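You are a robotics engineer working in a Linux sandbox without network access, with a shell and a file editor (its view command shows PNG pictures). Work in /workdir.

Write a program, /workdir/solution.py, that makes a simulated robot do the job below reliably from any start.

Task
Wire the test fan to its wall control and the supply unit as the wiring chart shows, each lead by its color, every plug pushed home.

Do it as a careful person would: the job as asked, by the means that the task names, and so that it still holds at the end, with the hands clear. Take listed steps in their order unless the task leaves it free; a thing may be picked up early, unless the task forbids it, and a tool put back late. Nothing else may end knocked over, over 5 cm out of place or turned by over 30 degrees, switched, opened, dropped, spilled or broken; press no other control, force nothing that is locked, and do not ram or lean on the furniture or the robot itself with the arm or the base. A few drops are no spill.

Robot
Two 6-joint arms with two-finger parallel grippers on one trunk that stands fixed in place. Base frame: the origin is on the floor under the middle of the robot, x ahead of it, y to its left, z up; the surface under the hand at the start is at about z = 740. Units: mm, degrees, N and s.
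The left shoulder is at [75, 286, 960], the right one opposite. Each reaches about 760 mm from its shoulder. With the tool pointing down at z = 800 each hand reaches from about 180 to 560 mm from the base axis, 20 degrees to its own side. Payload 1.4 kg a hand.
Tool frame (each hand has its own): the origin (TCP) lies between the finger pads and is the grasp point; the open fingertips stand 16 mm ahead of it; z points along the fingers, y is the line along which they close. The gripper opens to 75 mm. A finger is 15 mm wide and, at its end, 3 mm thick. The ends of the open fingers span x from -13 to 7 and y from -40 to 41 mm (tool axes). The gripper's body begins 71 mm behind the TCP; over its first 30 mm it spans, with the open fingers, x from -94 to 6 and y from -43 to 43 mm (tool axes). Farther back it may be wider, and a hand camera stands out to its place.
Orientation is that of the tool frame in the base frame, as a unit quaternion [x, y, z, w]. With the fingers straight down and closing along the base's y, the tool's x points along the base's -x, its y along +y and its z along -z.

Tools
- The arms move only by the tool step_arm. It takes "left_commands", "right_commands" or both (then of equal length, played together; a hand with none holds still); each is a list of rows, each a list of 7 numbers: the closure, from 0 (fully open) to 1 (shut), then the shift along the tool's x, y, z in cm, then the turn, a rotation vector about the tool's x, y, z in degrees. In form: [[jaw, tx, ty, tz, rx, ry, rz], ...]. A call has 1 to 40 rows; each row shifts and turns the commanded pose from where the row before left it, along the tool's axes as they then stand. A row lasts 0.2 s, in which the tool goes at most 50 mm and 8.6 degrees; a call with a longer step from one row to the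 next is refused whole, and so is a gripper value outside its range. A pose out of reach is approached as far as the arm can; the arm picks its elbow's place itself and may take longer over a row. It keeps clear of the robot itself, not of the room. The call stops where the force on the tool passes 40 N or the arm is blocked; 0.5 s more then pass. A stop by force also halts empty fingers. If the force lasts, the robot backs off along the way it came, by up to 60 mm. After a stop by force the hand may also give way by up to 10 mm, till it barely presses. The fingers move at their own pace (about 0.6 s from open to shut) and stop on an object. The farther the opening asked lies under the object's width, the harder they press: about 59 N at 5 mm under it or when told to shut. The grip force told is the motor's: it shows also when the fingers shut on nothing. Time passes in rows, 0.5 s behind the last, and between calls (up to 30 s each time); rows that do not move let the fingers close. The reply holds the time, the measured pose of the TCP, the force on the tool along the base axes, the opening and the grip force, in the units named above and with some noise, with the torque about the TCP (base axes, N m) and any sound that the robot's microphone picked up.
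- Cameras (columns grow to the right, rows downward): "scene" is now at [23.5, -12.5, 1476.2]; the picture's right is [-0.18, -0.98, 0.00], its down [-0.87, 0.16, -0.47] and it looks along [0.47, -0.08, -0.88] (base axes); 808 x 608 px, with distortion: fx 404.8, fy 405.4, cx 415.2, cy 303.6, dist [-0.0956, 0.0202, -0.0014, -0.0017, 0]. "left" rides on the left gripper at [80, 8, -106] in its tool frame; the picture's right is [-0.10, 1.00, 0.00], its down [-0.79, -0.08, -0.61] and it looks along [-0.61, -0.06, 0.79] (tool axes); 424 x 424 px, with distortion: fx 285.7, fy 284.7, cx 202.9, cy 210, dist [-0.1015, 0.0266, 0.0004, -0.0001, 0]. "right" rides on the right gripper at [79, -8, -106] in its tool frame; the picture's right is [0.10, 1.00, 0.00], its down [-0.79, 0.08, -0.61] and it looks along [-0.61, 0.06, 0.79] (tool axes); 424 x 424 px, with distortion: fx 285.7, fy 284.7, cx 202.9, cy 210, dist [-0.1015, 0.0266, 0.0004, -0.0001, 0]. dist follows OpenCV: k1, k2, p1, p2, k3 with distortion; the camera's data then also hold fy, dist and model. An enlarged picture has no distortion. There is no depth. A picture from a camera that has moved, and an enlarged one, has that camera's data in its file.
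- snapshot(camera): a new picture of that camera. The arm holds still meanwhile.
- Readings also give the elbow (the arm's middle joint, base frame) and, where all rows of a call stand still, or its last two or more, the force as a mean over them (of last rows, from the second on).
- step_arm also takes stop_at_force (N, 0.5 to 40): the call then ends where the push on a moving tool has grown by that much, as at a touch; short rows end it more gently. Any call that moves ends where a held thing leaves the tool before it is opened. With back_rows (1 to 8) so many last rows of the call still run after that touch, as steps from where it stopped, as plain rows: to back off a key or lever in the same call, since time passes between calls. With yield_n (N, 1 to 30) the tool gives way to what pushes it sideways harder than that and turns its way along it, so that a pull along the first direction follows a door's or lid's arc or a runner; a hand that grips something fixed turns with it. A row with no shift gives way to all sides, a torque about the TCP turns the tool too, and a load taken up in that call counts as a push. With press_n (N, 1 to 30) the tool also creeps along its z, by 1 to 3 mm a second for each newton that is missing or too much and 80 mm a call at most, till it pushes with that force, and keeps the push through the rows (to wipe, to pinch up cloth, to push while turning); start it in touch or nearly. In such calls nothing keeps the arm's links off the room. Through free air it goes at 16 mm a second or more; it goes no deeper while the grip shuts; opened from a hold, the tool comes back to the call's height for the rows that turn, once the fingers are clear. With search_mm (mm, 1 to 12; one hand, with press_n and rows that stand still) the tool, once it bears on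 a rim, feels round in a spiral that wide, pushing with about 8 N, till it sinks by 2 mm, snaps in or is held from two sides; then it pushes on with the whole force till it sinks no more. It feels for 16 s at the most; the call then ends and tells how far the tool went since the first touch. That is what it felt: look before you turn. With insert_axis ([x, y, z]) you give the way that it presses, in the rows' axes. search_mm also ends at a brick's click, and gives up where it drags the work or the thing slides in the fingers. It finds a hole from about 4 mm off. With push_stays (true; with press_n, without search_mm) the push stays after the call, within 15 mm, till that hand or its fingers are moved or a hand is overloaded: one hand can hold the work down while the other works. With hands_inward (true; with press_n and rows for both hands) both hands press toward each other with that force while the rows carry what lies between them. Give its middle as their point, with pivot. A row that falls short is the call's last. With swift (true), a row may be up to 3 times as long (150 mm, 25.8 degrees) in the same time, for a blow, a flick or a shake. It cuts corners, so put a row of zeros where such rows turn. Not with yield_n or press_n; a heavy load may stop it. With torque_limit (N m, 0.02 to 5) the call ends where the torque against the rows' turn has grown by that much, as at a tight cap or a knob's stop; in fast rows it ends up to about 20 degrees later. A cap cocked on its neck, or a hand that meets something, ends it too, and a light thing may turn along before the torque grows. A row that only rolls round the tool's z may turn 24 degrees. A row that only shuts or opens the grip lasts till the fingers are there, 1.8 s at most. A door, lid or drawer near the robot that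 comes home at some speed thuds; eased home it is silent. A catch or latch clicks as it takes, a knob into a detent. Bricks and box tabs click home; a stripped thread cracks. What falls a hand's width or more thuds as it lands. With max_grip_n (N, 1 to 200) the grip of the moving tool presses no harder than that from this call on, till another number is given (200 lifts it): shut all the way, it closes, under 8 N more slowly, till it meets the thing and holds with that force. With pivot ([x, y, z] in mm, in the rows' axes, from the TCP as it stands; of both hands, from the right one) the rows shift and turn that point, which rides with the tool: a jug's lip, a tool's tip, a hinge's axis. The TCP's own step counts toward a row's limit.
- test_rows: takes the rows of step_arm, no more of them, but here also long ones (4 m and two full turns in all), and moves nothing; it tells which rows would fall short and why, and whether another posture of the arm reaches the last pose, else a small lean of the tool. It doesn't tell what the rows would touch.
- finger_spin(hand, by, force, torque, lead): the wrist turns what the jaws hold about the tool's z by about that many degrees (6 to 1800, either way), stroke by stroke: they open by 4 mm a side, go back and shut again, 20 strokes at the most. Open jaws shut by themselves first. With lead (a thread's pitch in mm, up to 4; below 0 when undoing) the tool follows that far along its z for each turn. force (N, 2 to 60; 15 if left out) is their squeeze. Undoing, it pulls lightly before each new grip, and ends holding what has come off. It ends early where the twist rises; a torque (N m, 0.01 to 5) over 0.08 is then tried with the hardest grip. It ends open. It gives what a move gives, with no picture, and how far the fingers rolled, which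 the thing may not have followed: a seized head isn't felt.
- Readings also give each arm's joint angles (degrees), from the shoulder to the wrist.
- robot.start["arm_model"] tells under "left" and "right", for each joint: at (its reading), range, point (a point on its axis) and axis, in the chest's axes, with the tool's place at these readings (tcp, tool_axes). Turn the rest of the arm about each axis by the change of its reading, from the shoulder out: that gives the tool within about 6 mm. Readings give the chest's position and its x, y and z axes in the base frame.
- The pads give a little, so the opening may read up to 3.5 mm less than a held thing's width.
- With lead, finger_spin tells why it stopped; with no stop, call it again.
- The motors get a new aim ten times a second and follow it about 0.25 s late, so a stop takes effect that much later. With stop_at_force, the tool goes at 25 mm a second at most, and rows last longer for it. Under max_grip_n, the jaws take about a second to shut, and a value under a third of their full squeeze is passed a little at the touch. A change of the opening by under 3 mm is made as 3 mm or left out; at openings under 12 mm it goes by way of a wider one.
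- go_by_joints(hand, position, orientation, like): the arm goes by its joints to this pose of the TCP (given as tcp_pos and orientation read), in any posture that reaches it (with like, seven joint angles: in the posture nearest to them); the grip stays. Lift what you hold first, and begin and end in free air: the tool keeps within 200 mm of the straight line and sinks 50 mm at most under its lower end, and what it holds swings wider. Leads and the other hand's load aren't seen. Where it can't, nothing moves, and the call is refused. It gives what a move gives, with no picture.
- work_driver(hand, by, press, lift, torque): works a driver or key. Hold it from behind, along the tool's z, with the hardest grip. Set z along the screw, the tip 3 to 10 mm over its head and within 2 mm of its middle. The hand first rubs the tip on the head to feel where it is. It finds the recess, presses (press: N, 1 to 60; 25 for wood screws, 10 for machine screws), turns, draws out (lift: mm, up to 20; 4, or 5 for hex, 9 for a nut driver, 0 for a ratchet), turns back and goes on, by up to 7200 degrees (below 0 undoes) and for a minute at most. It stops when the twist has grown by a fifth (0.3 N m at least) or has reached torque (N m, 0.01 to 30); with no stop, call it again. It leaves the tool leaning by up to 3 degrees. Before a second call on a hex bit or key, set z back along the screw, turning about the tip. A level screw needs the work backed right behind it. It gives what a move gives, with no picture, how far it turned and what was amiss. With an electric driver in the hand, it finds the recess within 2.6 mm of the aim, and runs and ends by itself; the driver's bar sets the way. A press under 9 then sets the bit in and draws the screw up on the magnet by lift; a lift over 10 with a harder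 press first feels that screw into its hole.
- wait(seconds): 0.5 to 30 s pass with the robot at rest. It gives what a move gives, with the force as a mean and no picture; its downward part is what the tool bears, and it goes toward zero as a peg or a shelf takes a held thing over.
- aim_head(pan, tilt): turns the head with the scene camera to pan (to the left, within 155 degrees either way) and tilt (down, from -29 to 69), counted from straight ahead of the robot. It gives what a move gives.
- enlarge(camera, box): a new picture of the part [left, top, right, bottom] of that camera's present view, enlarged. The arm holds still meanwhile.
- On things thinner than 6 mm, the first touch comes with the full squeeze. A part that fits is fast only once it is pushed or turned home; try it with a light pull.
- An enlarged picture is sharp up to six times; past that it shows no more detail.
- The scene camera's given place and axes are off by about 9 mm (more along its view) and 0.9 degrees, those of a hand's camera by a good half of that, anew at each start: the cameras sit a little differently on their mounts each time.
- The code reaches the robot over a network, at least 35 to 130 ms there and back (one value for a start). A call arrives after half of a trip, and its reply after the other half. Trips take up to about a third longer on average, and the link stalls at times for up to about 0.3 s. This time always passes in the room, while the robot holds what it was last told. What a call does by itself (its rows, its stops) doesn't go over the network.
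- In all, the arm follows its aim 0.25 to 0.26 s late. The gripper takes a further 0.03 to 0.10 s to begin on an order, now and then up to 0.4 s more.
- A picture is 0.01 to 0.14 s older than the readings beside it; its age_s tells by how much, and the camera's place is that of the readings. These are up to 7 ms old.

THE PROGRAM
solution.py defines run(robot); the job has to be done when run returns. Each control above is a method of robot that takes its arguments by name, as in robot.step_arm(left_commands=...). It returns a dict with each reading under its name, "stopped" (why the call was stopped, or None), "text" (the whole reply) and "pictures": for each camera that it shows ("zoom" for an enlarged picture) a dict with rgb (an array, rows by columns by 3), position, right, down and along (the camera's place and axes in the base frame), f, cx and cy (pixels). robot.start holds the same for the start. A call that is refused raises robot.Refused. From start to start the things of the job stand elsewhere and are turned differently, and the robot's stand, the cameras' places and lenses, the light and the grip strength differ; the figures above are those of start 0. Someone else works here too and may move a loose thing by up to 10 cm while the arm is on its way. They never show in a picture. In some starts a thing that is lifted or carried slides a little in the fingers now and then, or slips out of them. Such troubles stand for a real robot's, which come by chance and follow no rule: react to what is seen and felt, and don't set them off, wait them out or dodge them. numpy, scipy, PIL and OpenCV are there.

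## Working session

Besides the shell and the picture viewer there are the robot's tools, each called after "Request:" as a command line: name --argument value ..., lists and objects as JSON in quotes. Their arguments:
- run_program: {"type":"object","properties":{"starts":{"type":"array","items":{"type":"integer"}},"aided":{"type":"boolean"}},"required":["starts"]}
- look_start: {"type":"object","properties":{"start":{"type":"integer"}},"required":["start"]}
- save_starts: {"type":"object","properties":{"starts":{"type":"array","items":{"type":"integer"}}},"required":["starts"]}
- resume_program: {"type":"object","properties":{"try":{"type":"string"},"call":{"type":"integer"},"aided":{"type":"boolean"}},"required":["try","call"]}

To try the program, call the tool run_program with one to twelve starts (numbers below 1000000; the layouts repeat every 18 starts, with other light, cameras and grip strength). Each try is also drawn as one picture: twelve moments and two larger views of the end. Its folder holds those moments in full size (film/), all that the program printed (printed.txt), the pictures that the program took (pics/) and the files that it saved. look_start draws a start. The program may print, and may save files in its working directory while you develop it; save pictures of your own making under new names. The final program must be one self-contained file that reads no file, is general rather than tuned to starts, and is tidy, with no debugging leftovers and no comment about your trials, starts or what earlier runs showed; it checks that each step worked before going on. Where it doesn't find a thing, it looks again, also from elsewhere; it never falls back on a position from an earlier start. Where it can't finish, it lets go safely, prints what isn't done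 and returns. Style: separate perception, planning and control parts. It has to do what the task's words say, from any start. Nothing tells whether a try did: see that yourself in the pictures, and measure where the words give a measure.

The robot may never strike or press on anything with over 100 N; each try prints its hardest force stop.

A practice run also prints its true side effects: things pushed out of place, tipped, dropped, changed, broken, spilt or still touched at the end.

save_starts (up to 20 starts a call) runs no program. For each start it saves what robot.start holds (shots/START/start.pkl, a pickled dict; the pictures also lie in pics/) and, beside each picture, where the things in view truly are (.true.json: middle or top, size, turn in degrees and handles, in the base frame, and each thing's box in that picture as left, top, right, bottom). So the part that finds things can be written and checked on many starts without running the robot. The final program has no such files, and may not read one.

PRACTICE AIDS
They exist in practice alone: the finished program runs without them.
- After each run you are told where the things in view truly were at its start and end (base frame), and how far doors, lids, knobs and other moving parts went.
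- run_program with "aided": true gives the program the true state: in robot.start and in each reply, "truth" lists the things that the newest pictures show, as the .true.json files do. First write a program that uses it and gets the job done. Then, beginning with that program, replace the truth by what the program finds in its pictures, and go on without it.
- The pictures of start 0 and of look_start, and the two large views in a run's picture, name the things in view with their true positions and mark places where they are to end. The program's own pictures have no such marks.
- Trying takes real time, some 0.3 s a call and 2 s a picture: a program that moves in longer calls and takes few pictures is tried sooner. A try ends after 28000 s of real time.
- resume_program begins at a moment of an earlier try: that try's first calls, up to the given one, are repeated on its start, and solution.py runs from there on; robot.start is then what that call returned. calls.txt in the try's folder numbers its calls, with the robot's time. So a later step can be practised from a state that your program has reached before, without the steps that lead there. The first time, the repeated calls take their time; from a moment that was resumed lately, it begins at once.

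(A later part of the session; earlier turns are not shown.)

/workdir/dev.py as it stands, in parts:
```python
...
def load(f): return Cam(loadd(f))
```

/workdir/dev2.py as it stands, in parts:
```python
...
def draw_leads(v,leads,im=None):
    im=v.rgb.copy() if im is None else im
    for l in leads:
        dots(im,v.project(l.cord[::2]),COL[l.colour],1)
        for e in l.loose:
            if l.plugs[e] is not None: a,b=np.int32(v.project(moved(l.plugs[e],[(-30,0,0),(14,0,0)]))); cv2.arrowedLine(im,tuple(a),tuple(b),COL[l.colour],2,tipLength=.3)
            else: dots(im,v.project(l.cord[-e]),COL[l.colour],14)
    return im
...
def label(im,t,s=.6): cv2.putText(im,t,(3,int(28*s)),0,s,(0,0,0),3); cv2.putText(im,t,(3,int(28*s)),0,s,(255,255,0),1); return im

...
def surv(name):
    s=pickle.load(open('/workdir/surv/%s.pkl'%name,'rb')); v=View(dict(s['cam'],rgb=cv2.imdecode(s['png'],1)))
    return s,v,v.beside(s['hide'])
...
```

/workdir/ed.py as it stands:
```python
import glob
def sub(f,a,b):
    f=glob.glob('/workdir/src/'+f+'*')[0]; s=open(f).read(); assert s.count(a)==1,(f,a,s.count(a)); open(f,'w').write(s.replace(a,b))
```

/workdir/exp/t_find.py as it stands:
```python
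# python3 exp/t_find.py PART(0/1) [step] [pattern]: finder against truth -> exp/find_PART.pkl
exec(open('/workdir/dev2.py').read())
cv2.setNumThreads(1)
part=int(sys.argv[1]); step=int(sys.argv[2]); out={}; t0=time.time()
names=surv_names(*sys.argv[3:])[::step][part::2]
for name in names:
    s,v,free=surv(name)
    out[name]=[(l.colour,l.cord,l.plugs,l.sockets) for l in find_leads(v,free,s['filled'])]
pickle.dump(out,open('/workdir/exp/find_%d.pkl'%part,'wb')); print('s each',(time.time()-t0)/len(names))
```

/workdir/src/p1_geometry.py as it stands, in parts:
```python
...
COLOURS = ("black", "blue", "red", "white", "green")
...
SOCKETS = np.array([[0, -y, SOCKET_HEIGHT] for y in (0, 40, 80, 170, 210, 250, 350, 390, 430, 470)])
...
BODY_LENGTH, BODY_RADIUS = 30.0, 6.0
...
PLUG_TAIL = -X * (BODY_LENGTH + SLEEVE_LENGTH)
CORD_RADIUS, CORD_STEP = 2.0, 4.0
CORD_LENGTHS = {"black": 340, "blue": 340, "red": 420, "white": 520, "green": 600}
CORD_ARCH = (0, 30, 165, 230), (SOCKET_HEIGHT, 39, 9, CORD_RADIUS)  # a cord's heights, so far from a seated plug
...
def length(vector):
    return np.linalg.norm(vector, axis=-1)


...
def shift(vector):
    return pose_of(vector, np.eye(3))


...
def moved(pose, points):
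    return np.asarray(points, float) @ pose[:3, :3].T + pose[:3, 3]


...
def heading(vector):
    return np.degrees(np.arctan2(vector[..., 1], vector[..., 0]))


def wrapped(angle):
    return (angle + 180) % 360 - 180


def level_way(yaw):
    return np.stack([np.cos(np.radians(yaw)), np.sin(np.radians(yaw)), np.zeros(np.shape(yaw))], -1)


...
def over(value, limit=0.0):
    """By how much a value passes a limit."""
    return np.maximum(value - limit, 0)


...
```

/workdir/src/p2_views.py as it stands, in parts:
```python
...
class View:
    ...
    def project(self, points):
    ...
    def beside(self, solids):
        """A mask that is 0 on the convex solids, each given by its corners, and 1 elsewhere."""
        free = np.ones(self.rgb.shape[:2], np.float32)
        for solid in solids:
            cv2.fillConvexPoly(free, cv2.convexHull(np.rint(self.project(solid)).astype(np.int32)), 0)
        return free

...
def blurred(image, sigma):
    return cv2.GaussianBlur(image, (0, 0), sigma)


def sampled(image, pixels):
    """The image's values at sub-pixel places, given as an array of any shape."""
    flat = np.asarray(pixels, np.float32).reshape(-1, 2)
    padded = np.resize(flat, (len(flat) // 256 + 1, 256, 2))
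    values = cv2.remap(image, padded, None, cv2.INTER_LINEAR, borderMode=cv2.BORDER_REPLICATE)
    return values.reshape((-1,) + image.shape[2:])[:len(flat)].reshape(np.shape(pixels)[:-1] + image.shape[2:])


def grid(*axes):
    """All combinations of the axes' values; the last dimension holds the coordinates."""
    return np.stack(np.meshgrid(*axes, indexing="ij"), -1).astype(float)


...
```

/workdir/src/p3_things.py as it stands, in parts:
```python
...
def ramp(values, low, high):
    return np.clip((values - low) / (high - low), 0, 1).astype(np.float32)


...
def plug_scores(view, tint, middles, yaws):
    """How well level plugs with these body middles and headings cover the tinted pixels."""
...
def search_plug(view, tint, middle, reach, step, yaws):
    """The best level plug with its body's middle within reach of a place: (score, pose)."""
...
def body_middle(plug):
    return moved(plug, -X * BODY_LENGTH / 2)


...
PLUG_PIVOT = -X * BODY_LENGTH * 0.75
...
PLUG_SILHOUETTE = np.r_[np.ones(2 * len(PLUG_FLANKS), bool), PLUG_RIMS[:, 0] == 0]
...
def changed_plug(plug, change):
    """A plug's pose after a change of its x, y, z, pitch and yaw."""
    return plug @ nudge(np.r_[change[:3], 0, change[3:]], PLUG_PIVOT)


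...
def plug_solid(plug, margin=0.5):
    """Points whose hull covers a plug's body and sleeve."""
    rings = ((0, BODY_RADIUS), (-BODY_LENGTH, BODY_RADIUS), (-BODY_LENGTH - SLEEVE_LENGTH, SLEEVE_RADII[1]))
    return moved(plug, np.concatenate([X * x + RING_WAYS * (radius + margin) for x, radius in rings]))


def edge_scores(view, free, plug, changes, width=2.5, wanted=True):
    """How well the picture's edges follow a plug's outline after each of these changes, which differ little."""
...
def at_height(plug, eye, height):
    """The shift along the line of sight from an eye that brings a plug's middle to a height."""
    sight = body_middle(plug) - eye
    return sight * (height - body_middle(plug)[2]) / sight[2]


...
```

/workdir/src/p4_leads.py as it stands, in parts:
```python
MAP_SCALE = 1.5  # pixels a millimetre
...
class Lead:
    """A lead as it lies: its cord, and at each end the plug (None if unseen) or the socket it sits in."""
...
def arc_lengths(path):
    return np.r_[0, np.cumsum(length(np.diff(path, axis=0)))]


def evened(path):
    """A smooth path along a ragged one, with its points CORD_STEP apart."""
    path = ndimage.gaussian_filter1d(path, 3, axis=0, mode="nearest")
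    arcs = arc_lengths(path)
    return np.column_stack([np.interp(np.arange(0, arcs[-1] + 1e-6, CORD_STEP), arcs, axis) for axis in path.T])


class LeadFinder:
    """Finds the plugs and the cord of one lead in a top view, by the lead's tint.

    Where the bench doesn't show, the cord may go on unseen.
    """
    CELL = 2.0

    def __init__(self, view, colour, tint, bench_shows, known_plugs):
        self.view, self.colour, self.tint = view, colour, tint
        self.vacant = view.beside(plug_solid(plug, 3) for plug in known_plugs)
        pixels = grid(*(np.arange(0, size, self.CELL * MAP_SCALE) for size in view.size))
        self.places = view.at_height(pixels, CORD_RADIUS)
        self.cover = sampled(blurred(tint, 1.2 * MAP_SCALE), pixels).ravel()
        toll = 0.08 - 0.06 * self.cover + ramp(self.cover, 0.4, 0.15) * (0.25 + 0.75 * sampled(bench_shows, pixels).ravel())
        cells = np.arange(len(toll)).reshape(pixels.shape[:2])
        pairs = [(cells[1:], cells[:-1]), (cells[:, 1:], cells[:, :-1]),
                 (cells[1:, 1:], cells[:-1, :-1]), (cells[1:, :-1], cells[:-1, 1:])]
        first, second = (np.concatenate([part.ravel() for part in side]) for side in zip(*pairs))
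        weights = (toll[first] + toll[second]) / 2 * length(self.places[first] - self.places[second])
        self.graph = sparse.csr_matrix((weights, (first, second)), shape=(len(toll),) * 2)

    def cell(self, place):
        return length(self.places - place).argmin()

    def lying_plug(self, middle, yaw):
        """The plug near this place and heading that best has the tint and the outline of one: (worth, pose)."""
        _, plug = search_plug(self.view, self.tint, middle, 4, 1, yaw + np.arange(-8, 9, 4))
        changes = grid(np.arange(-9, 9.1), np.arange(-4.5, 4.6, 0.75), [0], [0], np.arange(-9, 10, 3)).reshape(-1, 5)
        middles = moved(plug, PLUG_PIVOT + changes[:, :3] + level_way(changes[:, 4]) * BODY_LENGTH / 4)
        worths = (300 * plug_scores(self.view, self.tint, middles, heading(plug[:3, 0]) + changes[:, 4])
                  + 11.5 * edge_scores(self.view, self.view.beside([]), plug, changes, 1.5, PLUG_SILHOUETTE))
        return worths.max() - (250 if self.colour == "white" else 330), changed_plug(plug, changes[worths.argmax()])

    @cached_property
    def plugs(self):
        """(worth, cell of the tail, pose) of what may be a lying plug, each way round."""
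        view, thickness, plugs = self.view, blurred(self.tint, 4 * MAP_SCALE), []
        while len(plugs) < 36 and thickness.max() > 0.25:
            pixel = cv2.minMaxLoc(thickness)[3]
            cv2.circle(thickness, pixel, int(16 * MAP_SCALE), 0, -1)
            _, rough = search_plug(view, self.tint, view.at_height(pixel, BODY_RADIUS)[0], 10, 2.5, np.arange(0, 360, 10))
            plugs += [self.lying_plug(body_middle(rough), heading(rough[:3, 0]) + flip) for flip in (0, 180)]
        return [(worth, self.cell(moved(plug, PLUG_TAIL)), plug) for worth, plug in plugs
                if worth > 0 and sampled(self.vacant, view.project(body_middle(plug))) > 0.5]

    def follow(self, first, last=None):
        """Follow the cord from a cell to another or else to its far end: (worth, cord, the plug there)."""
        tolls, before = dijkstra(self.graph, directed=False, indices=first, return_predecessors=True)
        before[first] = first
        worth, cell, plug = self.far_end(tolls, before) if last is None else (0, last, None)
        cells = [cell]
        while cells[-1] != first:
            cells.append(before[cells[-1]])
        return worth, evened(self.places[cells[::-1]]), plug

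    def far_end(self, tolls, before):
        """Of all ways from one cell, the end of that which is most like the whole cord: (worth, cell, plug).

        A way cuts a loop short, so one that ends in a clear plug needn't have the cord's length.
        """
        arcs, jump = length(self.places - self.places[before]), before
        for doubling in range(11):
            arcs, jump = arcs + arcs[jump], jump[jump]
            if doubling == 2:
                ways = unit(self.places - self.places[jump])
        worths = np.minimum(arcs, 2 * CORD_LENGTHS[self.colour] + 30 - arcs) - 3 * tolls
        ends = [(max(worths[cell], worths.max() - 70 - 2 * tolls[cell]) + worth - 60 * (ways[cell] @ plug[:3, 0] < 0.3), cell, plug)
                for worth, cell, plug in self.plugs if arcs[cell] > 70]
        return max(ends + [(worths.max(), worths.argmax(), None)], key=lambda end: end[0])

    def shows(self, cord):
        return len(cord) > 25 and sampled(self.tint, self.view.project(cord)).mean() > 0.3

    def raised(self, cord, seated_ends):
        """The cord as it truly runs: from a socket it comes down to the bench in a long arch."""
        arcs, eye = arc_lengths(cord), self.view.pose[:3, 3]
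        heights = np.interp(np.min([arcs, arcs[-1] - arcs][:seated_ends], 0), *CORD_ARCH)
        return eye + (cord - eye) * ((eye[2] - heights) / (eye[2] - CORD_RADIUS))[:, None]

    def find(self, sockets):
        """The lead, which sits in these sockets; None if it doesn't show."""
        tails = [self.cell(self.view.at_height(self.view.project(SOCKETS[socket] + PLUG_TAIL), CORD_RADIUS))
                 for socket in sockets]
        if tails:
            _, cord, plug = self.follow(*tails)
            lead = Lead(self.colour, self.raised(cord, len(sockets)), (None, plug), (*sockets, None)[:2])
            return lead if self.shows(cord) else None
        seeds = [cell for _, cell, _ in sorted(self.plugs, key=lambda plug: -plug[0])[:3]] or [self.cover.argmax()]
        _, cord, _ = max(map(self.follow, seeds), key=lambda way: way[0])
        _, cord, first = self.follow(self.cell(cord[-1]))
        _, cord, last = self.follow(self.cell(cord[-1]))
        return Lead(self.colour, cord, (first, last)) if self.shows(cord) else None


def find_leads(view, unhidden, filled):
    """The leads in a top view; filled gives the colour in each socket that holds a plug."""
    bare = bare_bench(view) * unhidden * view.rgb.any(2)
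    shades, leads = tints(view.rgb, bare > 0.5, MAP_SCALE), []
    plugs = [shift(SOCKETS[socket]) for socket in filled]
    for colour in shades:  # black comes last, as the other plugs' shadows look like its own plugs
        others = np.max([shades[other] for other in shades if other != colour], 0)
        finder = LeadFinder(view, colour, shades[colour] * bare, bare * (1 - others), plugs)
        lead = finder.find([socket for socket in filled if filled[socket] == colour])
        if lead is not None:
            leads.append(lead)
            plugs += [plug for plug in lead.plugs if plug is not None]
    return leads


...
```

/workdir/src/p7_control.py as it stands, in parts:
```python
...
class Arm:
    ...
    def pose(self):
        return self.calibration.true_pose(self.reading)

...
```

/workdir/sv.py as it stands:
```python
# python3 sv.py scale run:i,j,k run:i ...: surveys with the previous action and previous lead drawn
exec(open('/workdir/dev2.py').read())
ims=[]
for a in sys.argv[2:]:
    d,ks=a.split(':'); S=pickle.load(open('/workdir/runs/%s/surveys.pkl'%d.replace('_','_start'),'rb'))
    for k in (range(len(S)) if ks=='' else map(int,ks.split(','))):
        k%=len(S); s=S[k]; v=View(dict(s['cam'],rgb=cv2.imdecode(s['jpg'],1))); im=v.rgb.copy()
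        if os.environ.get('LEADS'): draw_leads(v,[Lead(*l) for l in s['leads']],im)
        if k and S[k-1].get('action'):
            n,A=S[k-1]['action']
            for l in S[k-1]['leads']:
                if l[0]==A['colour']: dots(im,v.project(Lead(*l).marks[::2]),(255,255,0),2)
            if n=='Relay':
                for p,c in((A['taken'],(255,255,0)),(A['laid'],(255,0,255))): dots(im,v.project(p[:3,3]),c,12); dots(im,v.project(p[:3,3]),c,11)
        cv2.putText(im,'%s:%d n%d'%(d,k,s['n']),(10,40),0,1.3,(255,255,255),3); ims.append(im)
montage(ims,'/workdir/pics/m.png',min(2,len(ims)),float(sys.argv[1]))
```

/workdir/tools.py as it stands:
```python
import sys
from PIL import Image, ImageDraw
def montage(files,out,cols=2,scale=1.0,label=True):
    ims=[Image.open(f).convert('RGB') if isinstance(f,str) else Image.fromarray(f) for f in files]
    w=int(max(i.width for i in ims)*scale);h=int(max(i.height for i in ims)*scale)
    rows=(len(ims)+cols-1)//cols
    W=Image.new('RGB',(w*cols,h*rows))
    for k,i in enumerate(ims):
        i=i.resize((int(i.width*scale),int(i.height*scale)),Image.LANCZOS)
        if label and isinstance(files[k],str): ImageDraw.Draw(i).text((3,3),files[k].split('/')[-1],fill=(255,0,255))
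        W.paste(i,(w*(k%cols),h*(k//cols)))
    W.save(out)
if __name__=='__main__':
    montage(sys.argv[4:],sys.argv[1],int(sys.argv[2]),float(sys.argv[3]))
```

View /workdir/pics/m.png

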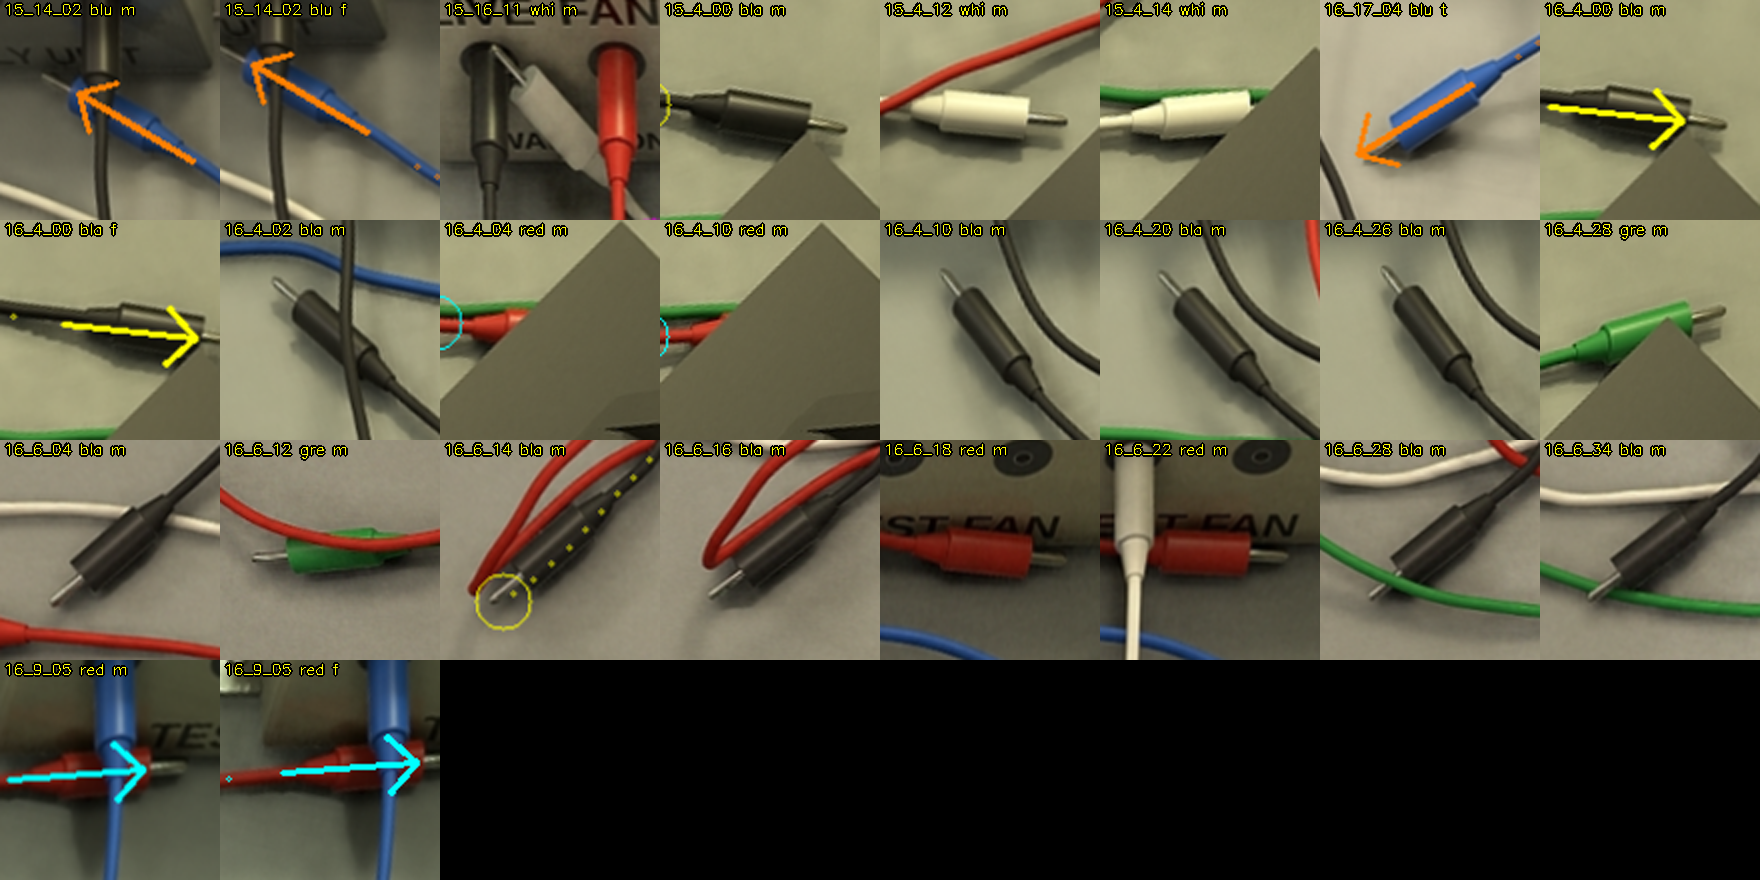

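```bash
cd /workdir && cat > exp/d_find.py <<'E'
exec(open('/workdir/dev2.py').read())
col=sys.argv[1]; f0=LeadFinder.far_end
def far(self,tolls,before):
    r=f0(self,tolls,before)
    if self.colour==col:
        arcs,jump=length(self.places-self.places[before]),before
        for d in range(11): arcs,jump=arcs+arcs[jump],jump[jump]
        print('  ',round(r[0]),r[2] is not None,[(round(w),body_middle(p)[:2].round().tolist(),round(heading(p[:3,0])),round(arcs[c]),round(tolls[c])) for w,c,p in sorted(self.plugs,key=lambda x:-x[0])[:4]])
    return r
LeadFinder.far_end=far
for name in sys.argv[2:]:
    s,v,free=surv(name); print(name,[c.round() for k,f,w,c in s['plugs'] if k==col]); find_leads(v,free,s['filled'])
E
python3 exp/d_find.py black 016_4_02 016_4_10 016_4_20 016_6_04 016_6_14 016_6_28 016_6_34 016_9_01 016_17_00; python3 exp/d_find.py red 016_6_18 016_6_22
```

```text
016_4_02 [array([ -72., -156.,    6.])]
   333 True [(213, [-75.0, -159.0], 47, 92, 7), (212, [-75.0, -159.0], 47, 92, 7), (77, [-74.0, -157.0], -130, 80, 13)]
016_4_10 [array([ -67., -160.,    6.])]
   425 True [(275, [-70.0, -162.0], 37, 93, 11), (266, [-70.0, -162.0], 37, 93, 11), (160, [-68.0, -160.0], -141, 97, 16), (152, [-68.0, -160.0], -141, 97, 16)]
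016_4_20 [array([ -77., -169.,    6.])]
   343 True [(267, [-78.0, -172.0], 43, 101, 9), (264, [-80.0, -172.0], 40, 103, 9), (259, [-79.0, -172.0], 41, 103, 9), (114, [-78.0, -170.0], -137, 72, 15)]
016_6_04 [array([-122.,  -82.,    7.])]
   207 False [(73, [-122.0, -86.0], 133, 125, 3), (72, [-123.0, -86.0], 133, 125, 3), (72, [-122.0, -86.0], 133, 125, 3), (64, [-121.0, -88.0], -44, 173, 5)]
016_6_14 [array([-156., -126.,    6.])]
   176 False [(21, [-152.0, -136.0], -45, 188, 7), (17, [-152.0, -136.0], -44, 187, 7), (13, [-152.0, -135.0], -43, 188, 7)]
016_6_28 [array([-171., -143.,    6.])]
   244 False [(63, [-169.0, -144.0], 130, 160, 6), (60, [-171.0, -147.0], 130, 161, 6), (6, [-167.0, -153.0], -47, 208, 9), (3, [-166.0, -152.0], -47, 206, 8)]
016_6_34 [array([-166., -162.,    8.])]
   232 False [(72, [-165.0, -164.0], 127, 163, 7), (63, [-165.0, -164.0], 127, 163, 7)]
016_9_01 [array([ -95., -161.,    6.]), array([ -55., -555.,    6.])]
   425 True [(215, [-59.0, -553.0], -67, 0, 0), (210, [-59.0, -553.0], -67, 0, 0), (175, [-59.0, -553.0], -69, 0, 0), (125, [-97.0, -164.0], 103, 371, 13)]
   425 True [(215, [-59.0, -553.0], -67, 0, 0), (210, [-59.0, -553.0], -67, 0, 0), (175, [-59.0, -553.0], -69, 0, 0), (125, [-97.0, -164.0], 103, 371, 13)]
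   425 True [(215, [-59.0, -553.0], -67, 0, 0), (210, [-59.0, -553.0], -67, 0, 0), (175, [-59.0, -553.0], -69, 0, 0), (125, [-97.0, -164.0], 103, 371, 13)]
   523 True [(215, [-59.0, -553.0], -67, 364, 13), (210, [-59.0, -553.0], -67, 364, 13), (175, [-59.0, -553.0], -69, 364, 13), (125, [-97.0, -164.0], 103, 8, 0)]
   429 True [(215, [-59.0, -553.0], -67, 4, 0), (210, [-59.0, -553.0], -67, 4, 0), (175, [-59.0, -553.0], -69, 4, 0), (125, [-97.0, -164.0], 103, 367, 13)]
016_17_00 [array([-14., -89.,   6.]), array([ -91., -480.,    6.])]
   415 True [(176, [-91.0, -477.0], -93, 0, 0), (163, [-91.0, -478.0], -93, 0, 0), (104, [-20.0, -93.0], 87, 367, 11), (85, [-19.0, -93.0], 87, 369, 11)]
   415 True [(176, [-91.0, -477.0], -93, 0, 0), (163, [-91.0, -478.0], -93, 0, 0), (104, [-20.0, -93.0], 87, 367, 11), (85, [-19.0, -93.0], 87, 369, 11)]
   487 True [(176, [-91.0, -477.0], -93, 367, 11), (163, [-91.0, -478.0], -93, 367, 11), (104, [-20.0, -93.0], 87, 0, 0), (85, [-19.0, -93.0], 87, 2, 2)]
   419 True [(176, [-91.0, -477.0], -93, 4, 0), (163, [-91.0, -478.0], -93, 4, 0), (104, [-20.0, -93.0], 87, 363, 10), (85, [-19.0, -93.0], 87, 365, 10)]
   497 True [(176, [-91.0, -477.0], -93, 361, 9), (163, [-91.0, -478.0], -93, 361, 9), (104, [-20.0, -93.0], 87, 6, 1), (85, [-19.0, -93.0], 87, 10, 1)]
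016_6_18 [array([  -6., -427.,    7.])]
   377 False [(54, [-7.0, -425.0], -94, 469, 31)]
016_6_22 [array([  -6., -421.,    6.])]
   391 False [(53, [-10.0, -414.0], 89, 516, 21), (25, [-10.0, -418.0], -94, 467, 16)]
```

```bash
cd /workdir && cp src/p4_leads.py exp/p4_dijkstra.bak && python3 - <<'E'
s=open('src/p4_leads.py').read()
a=s.index('def evened('); b=s.index('def find_leads(')
s=s[:a]+'''class LeadFinder:
    """Finds the plugs and the cord of one lead in a top view, by the lead's tint.

    Worths are in millimetres of cord seen. Where the bench doesn't show, the cord may go on unseen.
    """
    BENDS = np.array([0, 6, -6, 14, -14, 26, -26, 45, -45])
    TRAILS_KEPT = 400

    def __init__(self, view, colour, tint, bench_shows, known_plugs):
        self.view, self.colour, self.tint = view, colour, tint
        self.vacant = view.beside(plug_solid(plug, 3) for plug in known_plugs)
        cover = blurred(tint, 1.2 * MAP_SCALE)
        self.gains = 0.4 + 0.6 * cover - ramp(cover, 0.4, 0.15) * (0.6 + 2 * np.float32(bench_shows))

    def lying_plug(self, middle, yaw):
        """The plug near this place and heading that best has the tint and the outline of one: (worth, pose)."""
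        _, plug = search_plug(self.view, self.tint, middle, 4, 1, yaw + np.arange(-8, 9, 4))
        changes = grid(np.arange(-9, 9.1), np.arange(-4.5, 4.6, 0.75), [0], [0], np.arange(-9, 10, 3)).reshape(-1, 5)
        middles = moved(plug, PLUG_PIVOT + changes[:, :3] + level_way(changes[:, 4]) * BODY_LENGTH / 4)
        worths = (200 * plug_scores(self.view, self.tint, middles, heading(plug[:3, 0]) + changes[:, 4])
                  + 7.5 * edge_scores(self.view, self.view.beside([]), plug, changes, 1.5, PLUG_SILHOUETTE))
        return worths.max() - {"white": 150, "black": 190}.get(self.colour, 220), changed_plug(plug, changes[worths.argmax()])

    def lying_plugs(self):
        """(worth, pose) of what may be a lying plug, each way round, best first."""
        view, thickness, plugs = self.view, blurred(self.tint, 4 * MAP_SCALE), []
        while len(plugs) < 36 and thickness.max() > 0.25:
            pixel = cv2.minMaxLoc(thickness)[3]
            cv2.circle(thickness, pixel, int(16 * MAP_SCALE), 0, -1)
            _, rough = search_plug(view, self.tint, view.at_height(pixel, BODY_RADIUS)[0], 10, 2.5, np.arange(0, 360, 10))
            plugs += [self.lying_plug(body_middle(rough), heading(rough[:3, 0]) + flip) for flip in (0, 180)]
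        return sorted(((worth, plug) for worth, plug in plugs
                       if worth > 0 and sampled(self.vacant, view.project(body_middle(plug))) > 0.5), key=lambda plug: -plug[0])

    def tail(self, plug):
        """Where on the bench a plug's cord seems to begin."""
        return self.view.at_height(self.view.project(moved(plug, PLUG_TAIL)), CORD_RADIUS)[0]

    def trails(self, start, yaws):
        """The best smooth trails from a place, as they grow step by step: (worths, points, headings at their ends)."""
        worths, trails, yaws = np.zeros(len(yaws)), np.tile(start, (len(yaws), 1, 1)), np.array(yaws)
        while trails.shape[1] * CORD_STEP < CORD_LENGTHS[self.colour] + 30:
            yaws = (yaws[:, None] + self.BENDS).ravel()
            parents = np.arange(len(yaws)) // len(self.BENDS)
            places = trails[parents, -1] + CORD_STEP * level_way(yaws)
            gains = CORD_STEP * sampled(self.gains, self.view.project(places))
            retraced = (np.abs(trails[:, :-4, :2] - trails[:, -1:, :2]) < 4.5).all(-1).any(-1)
            worths = (worths[:, None] - (self.BENDS / 16) ** 2).ravel() + np.where(retraced[parents], np.minimum(gains, -1), gains)
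            order = np.argsort(-worths)
            _, firsts = np.unique((places[:, :2] // 2.5 @ (1e5, 1e2) + yaws % 360 // 15)[order], return_index=True)
            kept = order[np.sort(firsts)[:self.TRAILS_KEPT]]
            worths, trails, yaws = worths[kept], np.hstack([trails[parents[kept]], places[kept, None]]), yaws[kept]
            yield worths, trails, yaws

    def follow(self, start, yaws, plugs):
        """Follow the cord from a place to one of these plugs, or as far as it shows: (worth, cord, the plug there)."""
        ends, tails = [], [self.tail(plug) for _, plug in plugs]
        for worths, trails, yaws in self.trails(start, yaws):
            ends.append((worths[0], trails[0].copy(), None))
            missing = CORD_LENGTHS[self.colour] - trails.shape[1] * CORD_STEP
            for tail, (worth, plug) in zip(tails, plugs):
                totals = (worths + worth + 30 - over(missing, 30) / 2 - (length(trails[:, -1] - tail) / 2) ** 2
                          - (wrapped(yaws - heading(plug[:3, 0])) / 12) ** 2)
                ends.append((totals.max(), trails[totals.argmax()].copy(), plug))
        return max(ends, key=lambda end: end[0])

    def raised(self, cord, seated_ends):
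        """The cord as it truly runs: from a socket it comes down to the bench in a long arch."""
        arcs, eye = arc_lengths(cord), self.view.pose[:3, 3]
        heights = np.interp(np.min([arcs + np.inf, arcs, arcs[-1] - arcs][:seated_ends + 1], 0), *CORD_ARCH)
        return eye + (cord - eye) * ((eye[2] - heights) / (eye[2] - CORD_RADIUS))[:, None]

    def find(self, sockets):
        """The lead, which sits in these sockets; None if it doesn't show."""
        seated = [(1e3, shift(SOCKETS[socket])) for socket in sockets]
        plugs, ways = seated[1:] or self.lying_plugs(), []
        for worth, first in seated[:1] or plugs[:4]:
            more, cord, last = self.follow(self.tail(first), [heading(-first[:3, 0])], plugs)
            ways.append((worth + more, cord, first, last))
        if not ways:
            middle = self.view.at_height(cv2.minMaxLoc(blurred(self.tint, 8 * MAP_SCALE) * self.tint)[3], CORD_RADIUS)[0]
            _, cord, _ = self.follow(middle, range(0, 360, 15), [])
            ways.append((*self.follow(cord[-1], range(0, 360, 15), []), None))
        worth, cord, *ends = max(ways, key=lambda way: way[0])
        if CORD_STEP * sampled(self.tint, self.view.project(cord)).sum() < 50:
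            return None
        ends[:len(sockets)] = [None] * len(sockets)
        return Lead(self.colour, self.raised(cord, len(sockets)), tuple(ends), (*sockets, None, None)[:2])


'''+s[b:]
open('src/p4_leads.py','w').write(s)
E
export OMP_NUM_THREADS=1 OPENBLAS_NUM_THREADS=1; (python3 exp/t_find.py 0 2 & python3 exp/t_find.py 1 2; wait); python3 exp/r_find.py
```

```text
s each 5.239160535359146
s each 5.3562098670005795
black {'ok': 84, 'miss': 4, 'turned': 0, 'false': 3}
blue {'ok': 140, 'miss': 1, 'turned': 1, 'false': 1}
red {'ok': 216, 'miss': 7, 'turned': 0, 'false': 2}
white {'ok': 285, 'miss': 3, 'turned': 0, 'false': 0}
green {'ok': 348, 'miss': 2, 'turned': 0, 'false': 0}
err [-0.08  0.16] [0.88 0.87] [1.76 3.07] 17
```

```bash
cd /workdir && cp pics/m.png pics/m2.png; cat > exp/v_find.py <<'E'
exec(open('/workdir/dev2.py').read())
R={**pickle.load(open('/workdir/exp/find_0.pkl','rb')),**pickle.load(open('/workdir/exp/find_1.pkl','rb'))}
D=sorted((arc_lengths(l[1])[-1]-CORD_LENGTHS[l[0]],n,l[0],l[3]) for n in R for l in R[n])
print([(round(d),n,c,sum(x is not None for x in k)) for d,n,c,k in D[:24]],np.percentile([d[0] for d in D],[5,25,50,75,95,100]))
print([(n,c) for n in R for c in COLOURS if c not in [l[0] for l in R[n]]])
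ims=[]
for name in sys.argv[1:]:
    s,v,free=surv(name); ims.append(label(draw_leads(v,find_leads(v,free,s['filled'])),name,1))
montage(ims,'/workdir/pics/m.png',2,.68)
E
python3 exp/v_find.py 016_4_02 016_4_20 016_6_02 016_6_14 016_6_34 016_1_03
```

```text
[(-236, '016_1_15', 'black', 0), (-140, '016_1_09', 'black', 0), (-136, '016_1_03', 'black', 0), (-136, '016_1_07', 'black', 0), (-136, '016_1_05', 'black', 0), (-132, '016_1_01', 'black', 0), (-131, '016_12_10', 'blue', 2), (-108, '016_6_02', 'black', 1), (-106, '016_6_22', 'black', 1), (-106, '016_6_18', 'black', 1), (-102, '016_6_20', 'black', 1), (-63, '016_6_14', 'red', 1), (-57, '016_15_15', 'red', 1), (-57, '016_15_13', 'red', 1), (-54, '016_15_09', 'red', 1), (-30, '016_6_16', 'red', 1), (-28, '016_4_04', 'black', 1), (-28, '016_4_02', 'black', 1), (-28, '016_4_08', 'black', 1), (-28, '016_4_06', 'black', 1), (-22, '016_12_02', 'black', 1), (-21, '016_15_19', 'red', 1), (-20, '015_16_21', 'green', 2), (-19, '016_9_15', 'green', 2)] [-16.83  -8.53   9.48  12.    16.    28.  ]
[('015_1_07', 'red'), ('015_1_11', 'red'), ('015_1_15', 'red'), ('015_1_09', 'red'), ('015_1_13', 'red')]
```

View /workdir/pics/m.png

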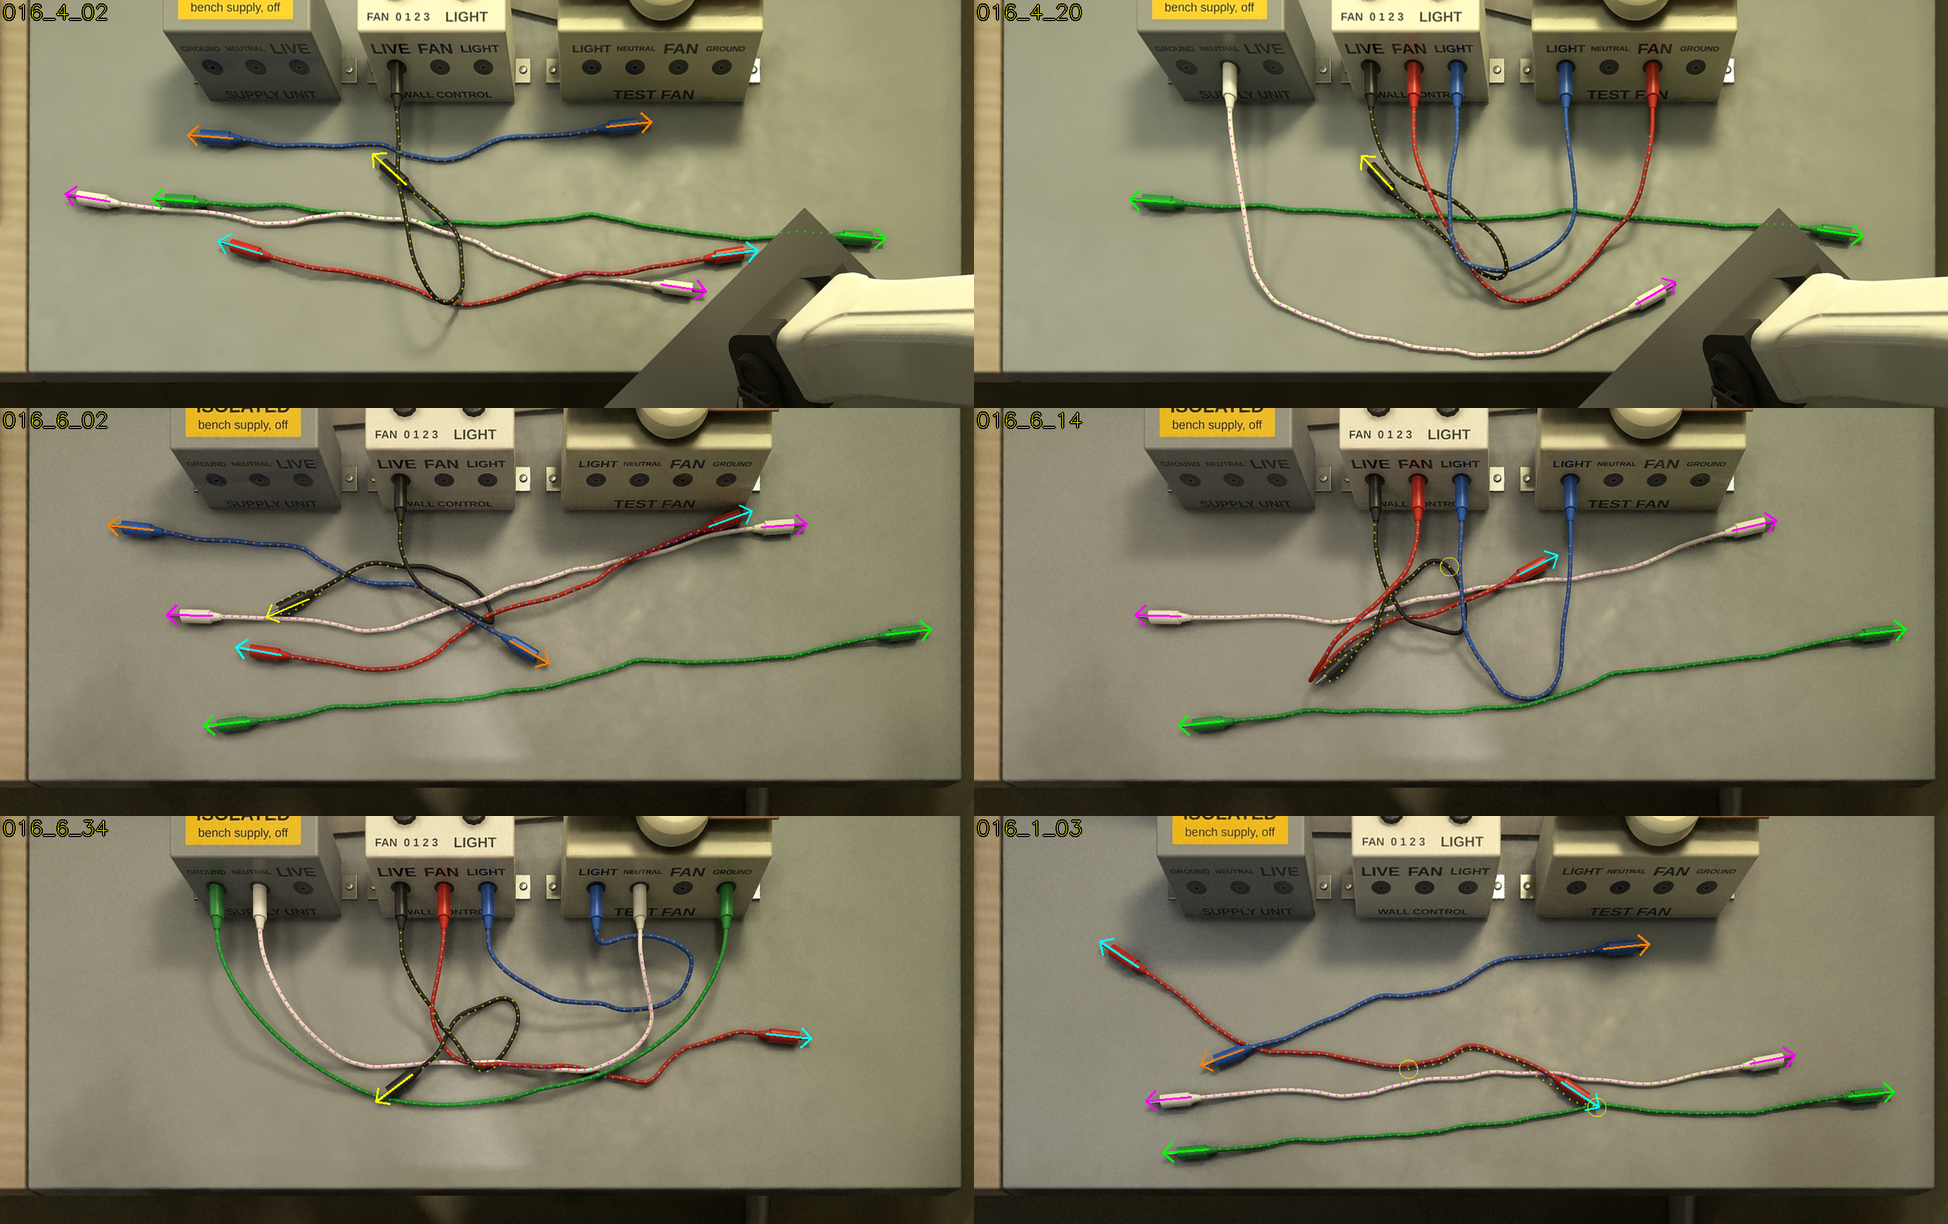

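View /workdir/pics/m2.png

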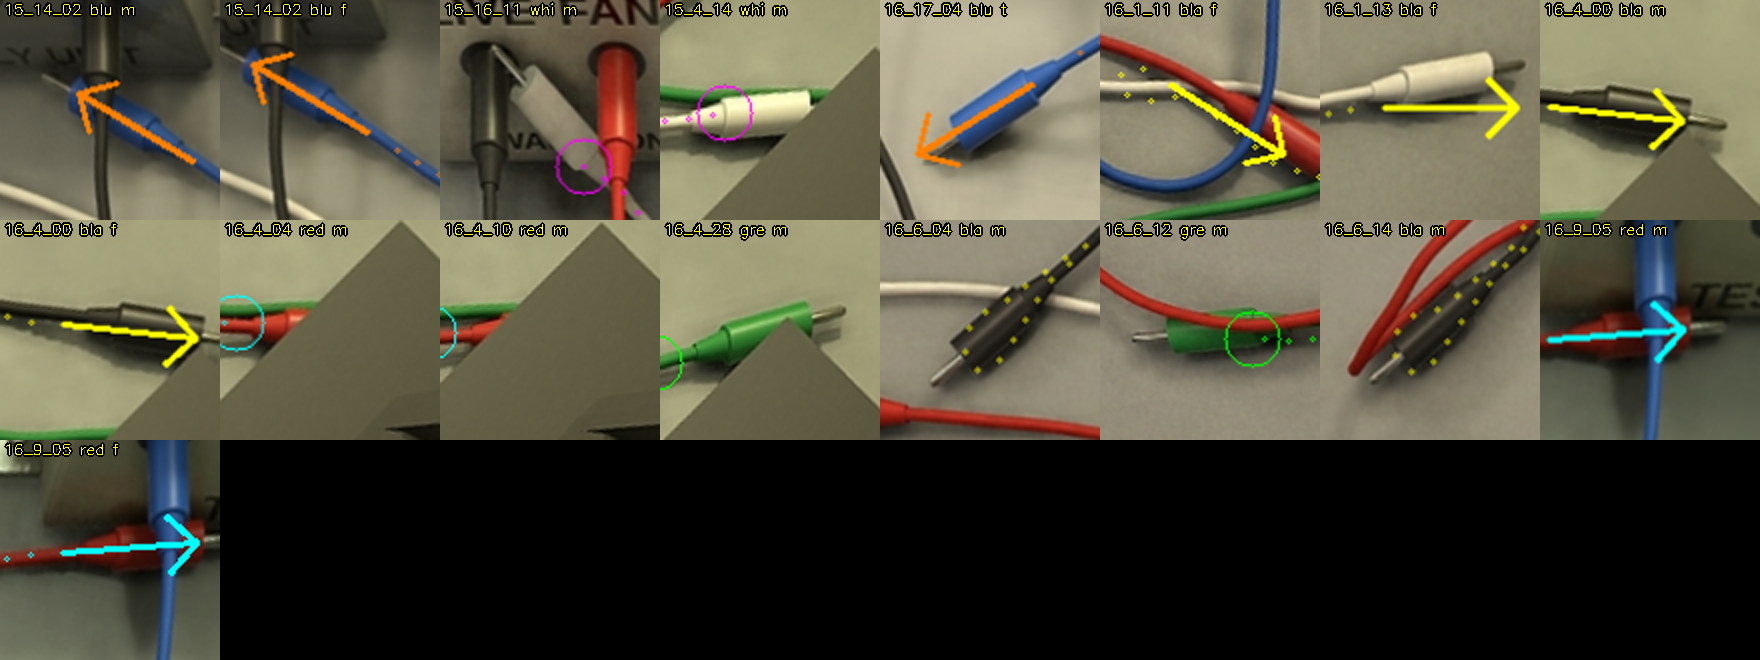

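```bash
cd /workdir && python3 - <<'E'
from ed import sub
sub('p4',"retraced = (np.abs(trails[:, :-4, :2] - trails[:, -1:, :2]) < 4.5).all(-1).any(-1)","retraced = (np.abs((trails[:, :-4] - trails[:, -1:]) @ (1, 1j, 0)) < 9).any(1)")
sub('p4',"worth + 30 - over(missing, 30) / 2 -","worth + 30 - over(missing, 30) / 2 - over(-missing) -")
sub('p4',"""        ends[:len(sockets)] = [None] * len(sockets)
        return Lead(self.colour, self.raised(cord, len(sockets)), tuple(ends), (*sockets, None, None)[:2])""","""        cord = self.raised(ndimage.gaussian_filter1d(cord, 1.5, axis=0, mode="nearest"), len(sockets))
        ends[:len(sockets)] = [None] * len(sockets)
        return Lead(self.colour, cord, tuple(ends), (*sockets, None, None)[:2])""")
sub('p1',"from scipy import ndimage, sparse\nfrom scipy.sparse.csgraph import dijkstra\n","from scipy import ndimage\n")
sub('p1',"from functools import cached_property\n","")
E
export OMP_NUM_THREADS=1 OPENBLAS_NUM_THREADS=1; (python3 exp/t_find.py 0 2 & python3 exp/t_find.py 1 2; wait); python3 exp/r_find.py; grep '^==' runs/016_start15/printed.txt | sed -n '7,30p' | cut -c1-120;  LEADS=1 python3 sv.py 0.6 016_15:6,7,8,10,12,18,20,24
```

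```text
s each 4.666474505226211
s each 4.723866822719574
black {'ok': 84, 'miss': 4, 'turned': 0, 'false': 3}
blue {'ok': 140, 'miss': 1, 'turned': 1, 'false': 1}
red {'ok': 216, 'miss': 7, 'turned': 0, 'false': 2}
white {'ok': 285, 'miss': 3, 'turned': 0, 'false': 0}
green {'ok': 348, 'miss': 2, 'turned': 0, 'false': 0}
err [-0.07  0.17] [0.88 0.86] [1.76 3.07] 17
== 379 t364 PlugIn right red ->4 roll -20 from [-168.   13.] 126
== 452 t429 Relay right red at [ -48. -481.] op 24 lean [  0. -16.] by [-68.  40.] yaw 25
== 484 t462 Relay right red at [-119. -449.] op 24 lean [0. 0.] by [-13.  -4.] yaw 50
== 516 t496 Relay right red at [-138. -456.] op 24 lean [0. 0.] by [-19.  37.] yaw 25
== 547 t528 Relay right red at [-161. -423.] op 24 lean [0. 0.] by [11. -7.] yaw 50
== 579 t562 Relay right red at [-155. -436.] op 24 lean [0. 0.] by [12. -6.] yaw 50
== 613 t598 Relay right red at [-145. -447.] op 24 lean [0. 0.] by [-19.  36.] yaw 25
== 644 t631 PlugIn right white ->1 roll 10 from [-139.  116.] 86
== 704 t686 PlugIn left white ->7 roll -30 from [-170. -479.] -61
== 770 t744 Relay right red at [-167. -414.] op 24 lean [0. 0.] by [ 9. -6.] yaw 50
== 802 t778 PlugIn right green ->0 roll 20 from [-92. 102.] 67
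== 865 t833 PlugIn right green ->9 roll 50 from [-223. -568.] -100
== 937 t892 Relay right red at [-163. -423.] op 24 lean [-15.   0.] by [-45.  -4.] yaw 25
== 967 t921 Relay right red at [-207. -430.] op 24 lean [0. 0.] by [10. -6.] yaw 50
== 997 t952 Relay right red at [-200. -439.] op 24 lean [0. 0.] by [10. -4.] yaw 50
== 1027 t984 Relay right red at [-197. -449.] op 24 lean [0. 0.] by [11. -4.] yaw 50
== 1057 t1015 Relay right red at [-190. -457.] op 24 lean [0. 0.] by [12. -4.] yaw 50
== 1087 t1046 Relay right red at [-185. -468.] op 24 lean [0. 0.] by [10. -3.] yaw 50
== 1118 t1079 Relay right red at [-179. -477.] op 24 lean [0. 0.] by [13. -3.] yaw 50
== 1148 t1110 Relay right red at [-173. -486.] op 24 lean [0. 0.] by [-11.  -2.] yaw 50
== 1179 t1143 Relay right red at [-191. -511.] op 24 lean [0. 0.] by [-50.  40.] yaw -0
== 1211 t1175 Relay right red at [-245. -478.] op 24 lean [ 0. 16.] by [13. -6.] yaw 50
== 1243 t1209 Relay right red at [-237. -502.] op 24 lean [0. 8.] by [ 7. 39.] yaw 25
== 1275 t1242 PlugIn left red ->8 roll -40 from [-236. -508.] -100
```

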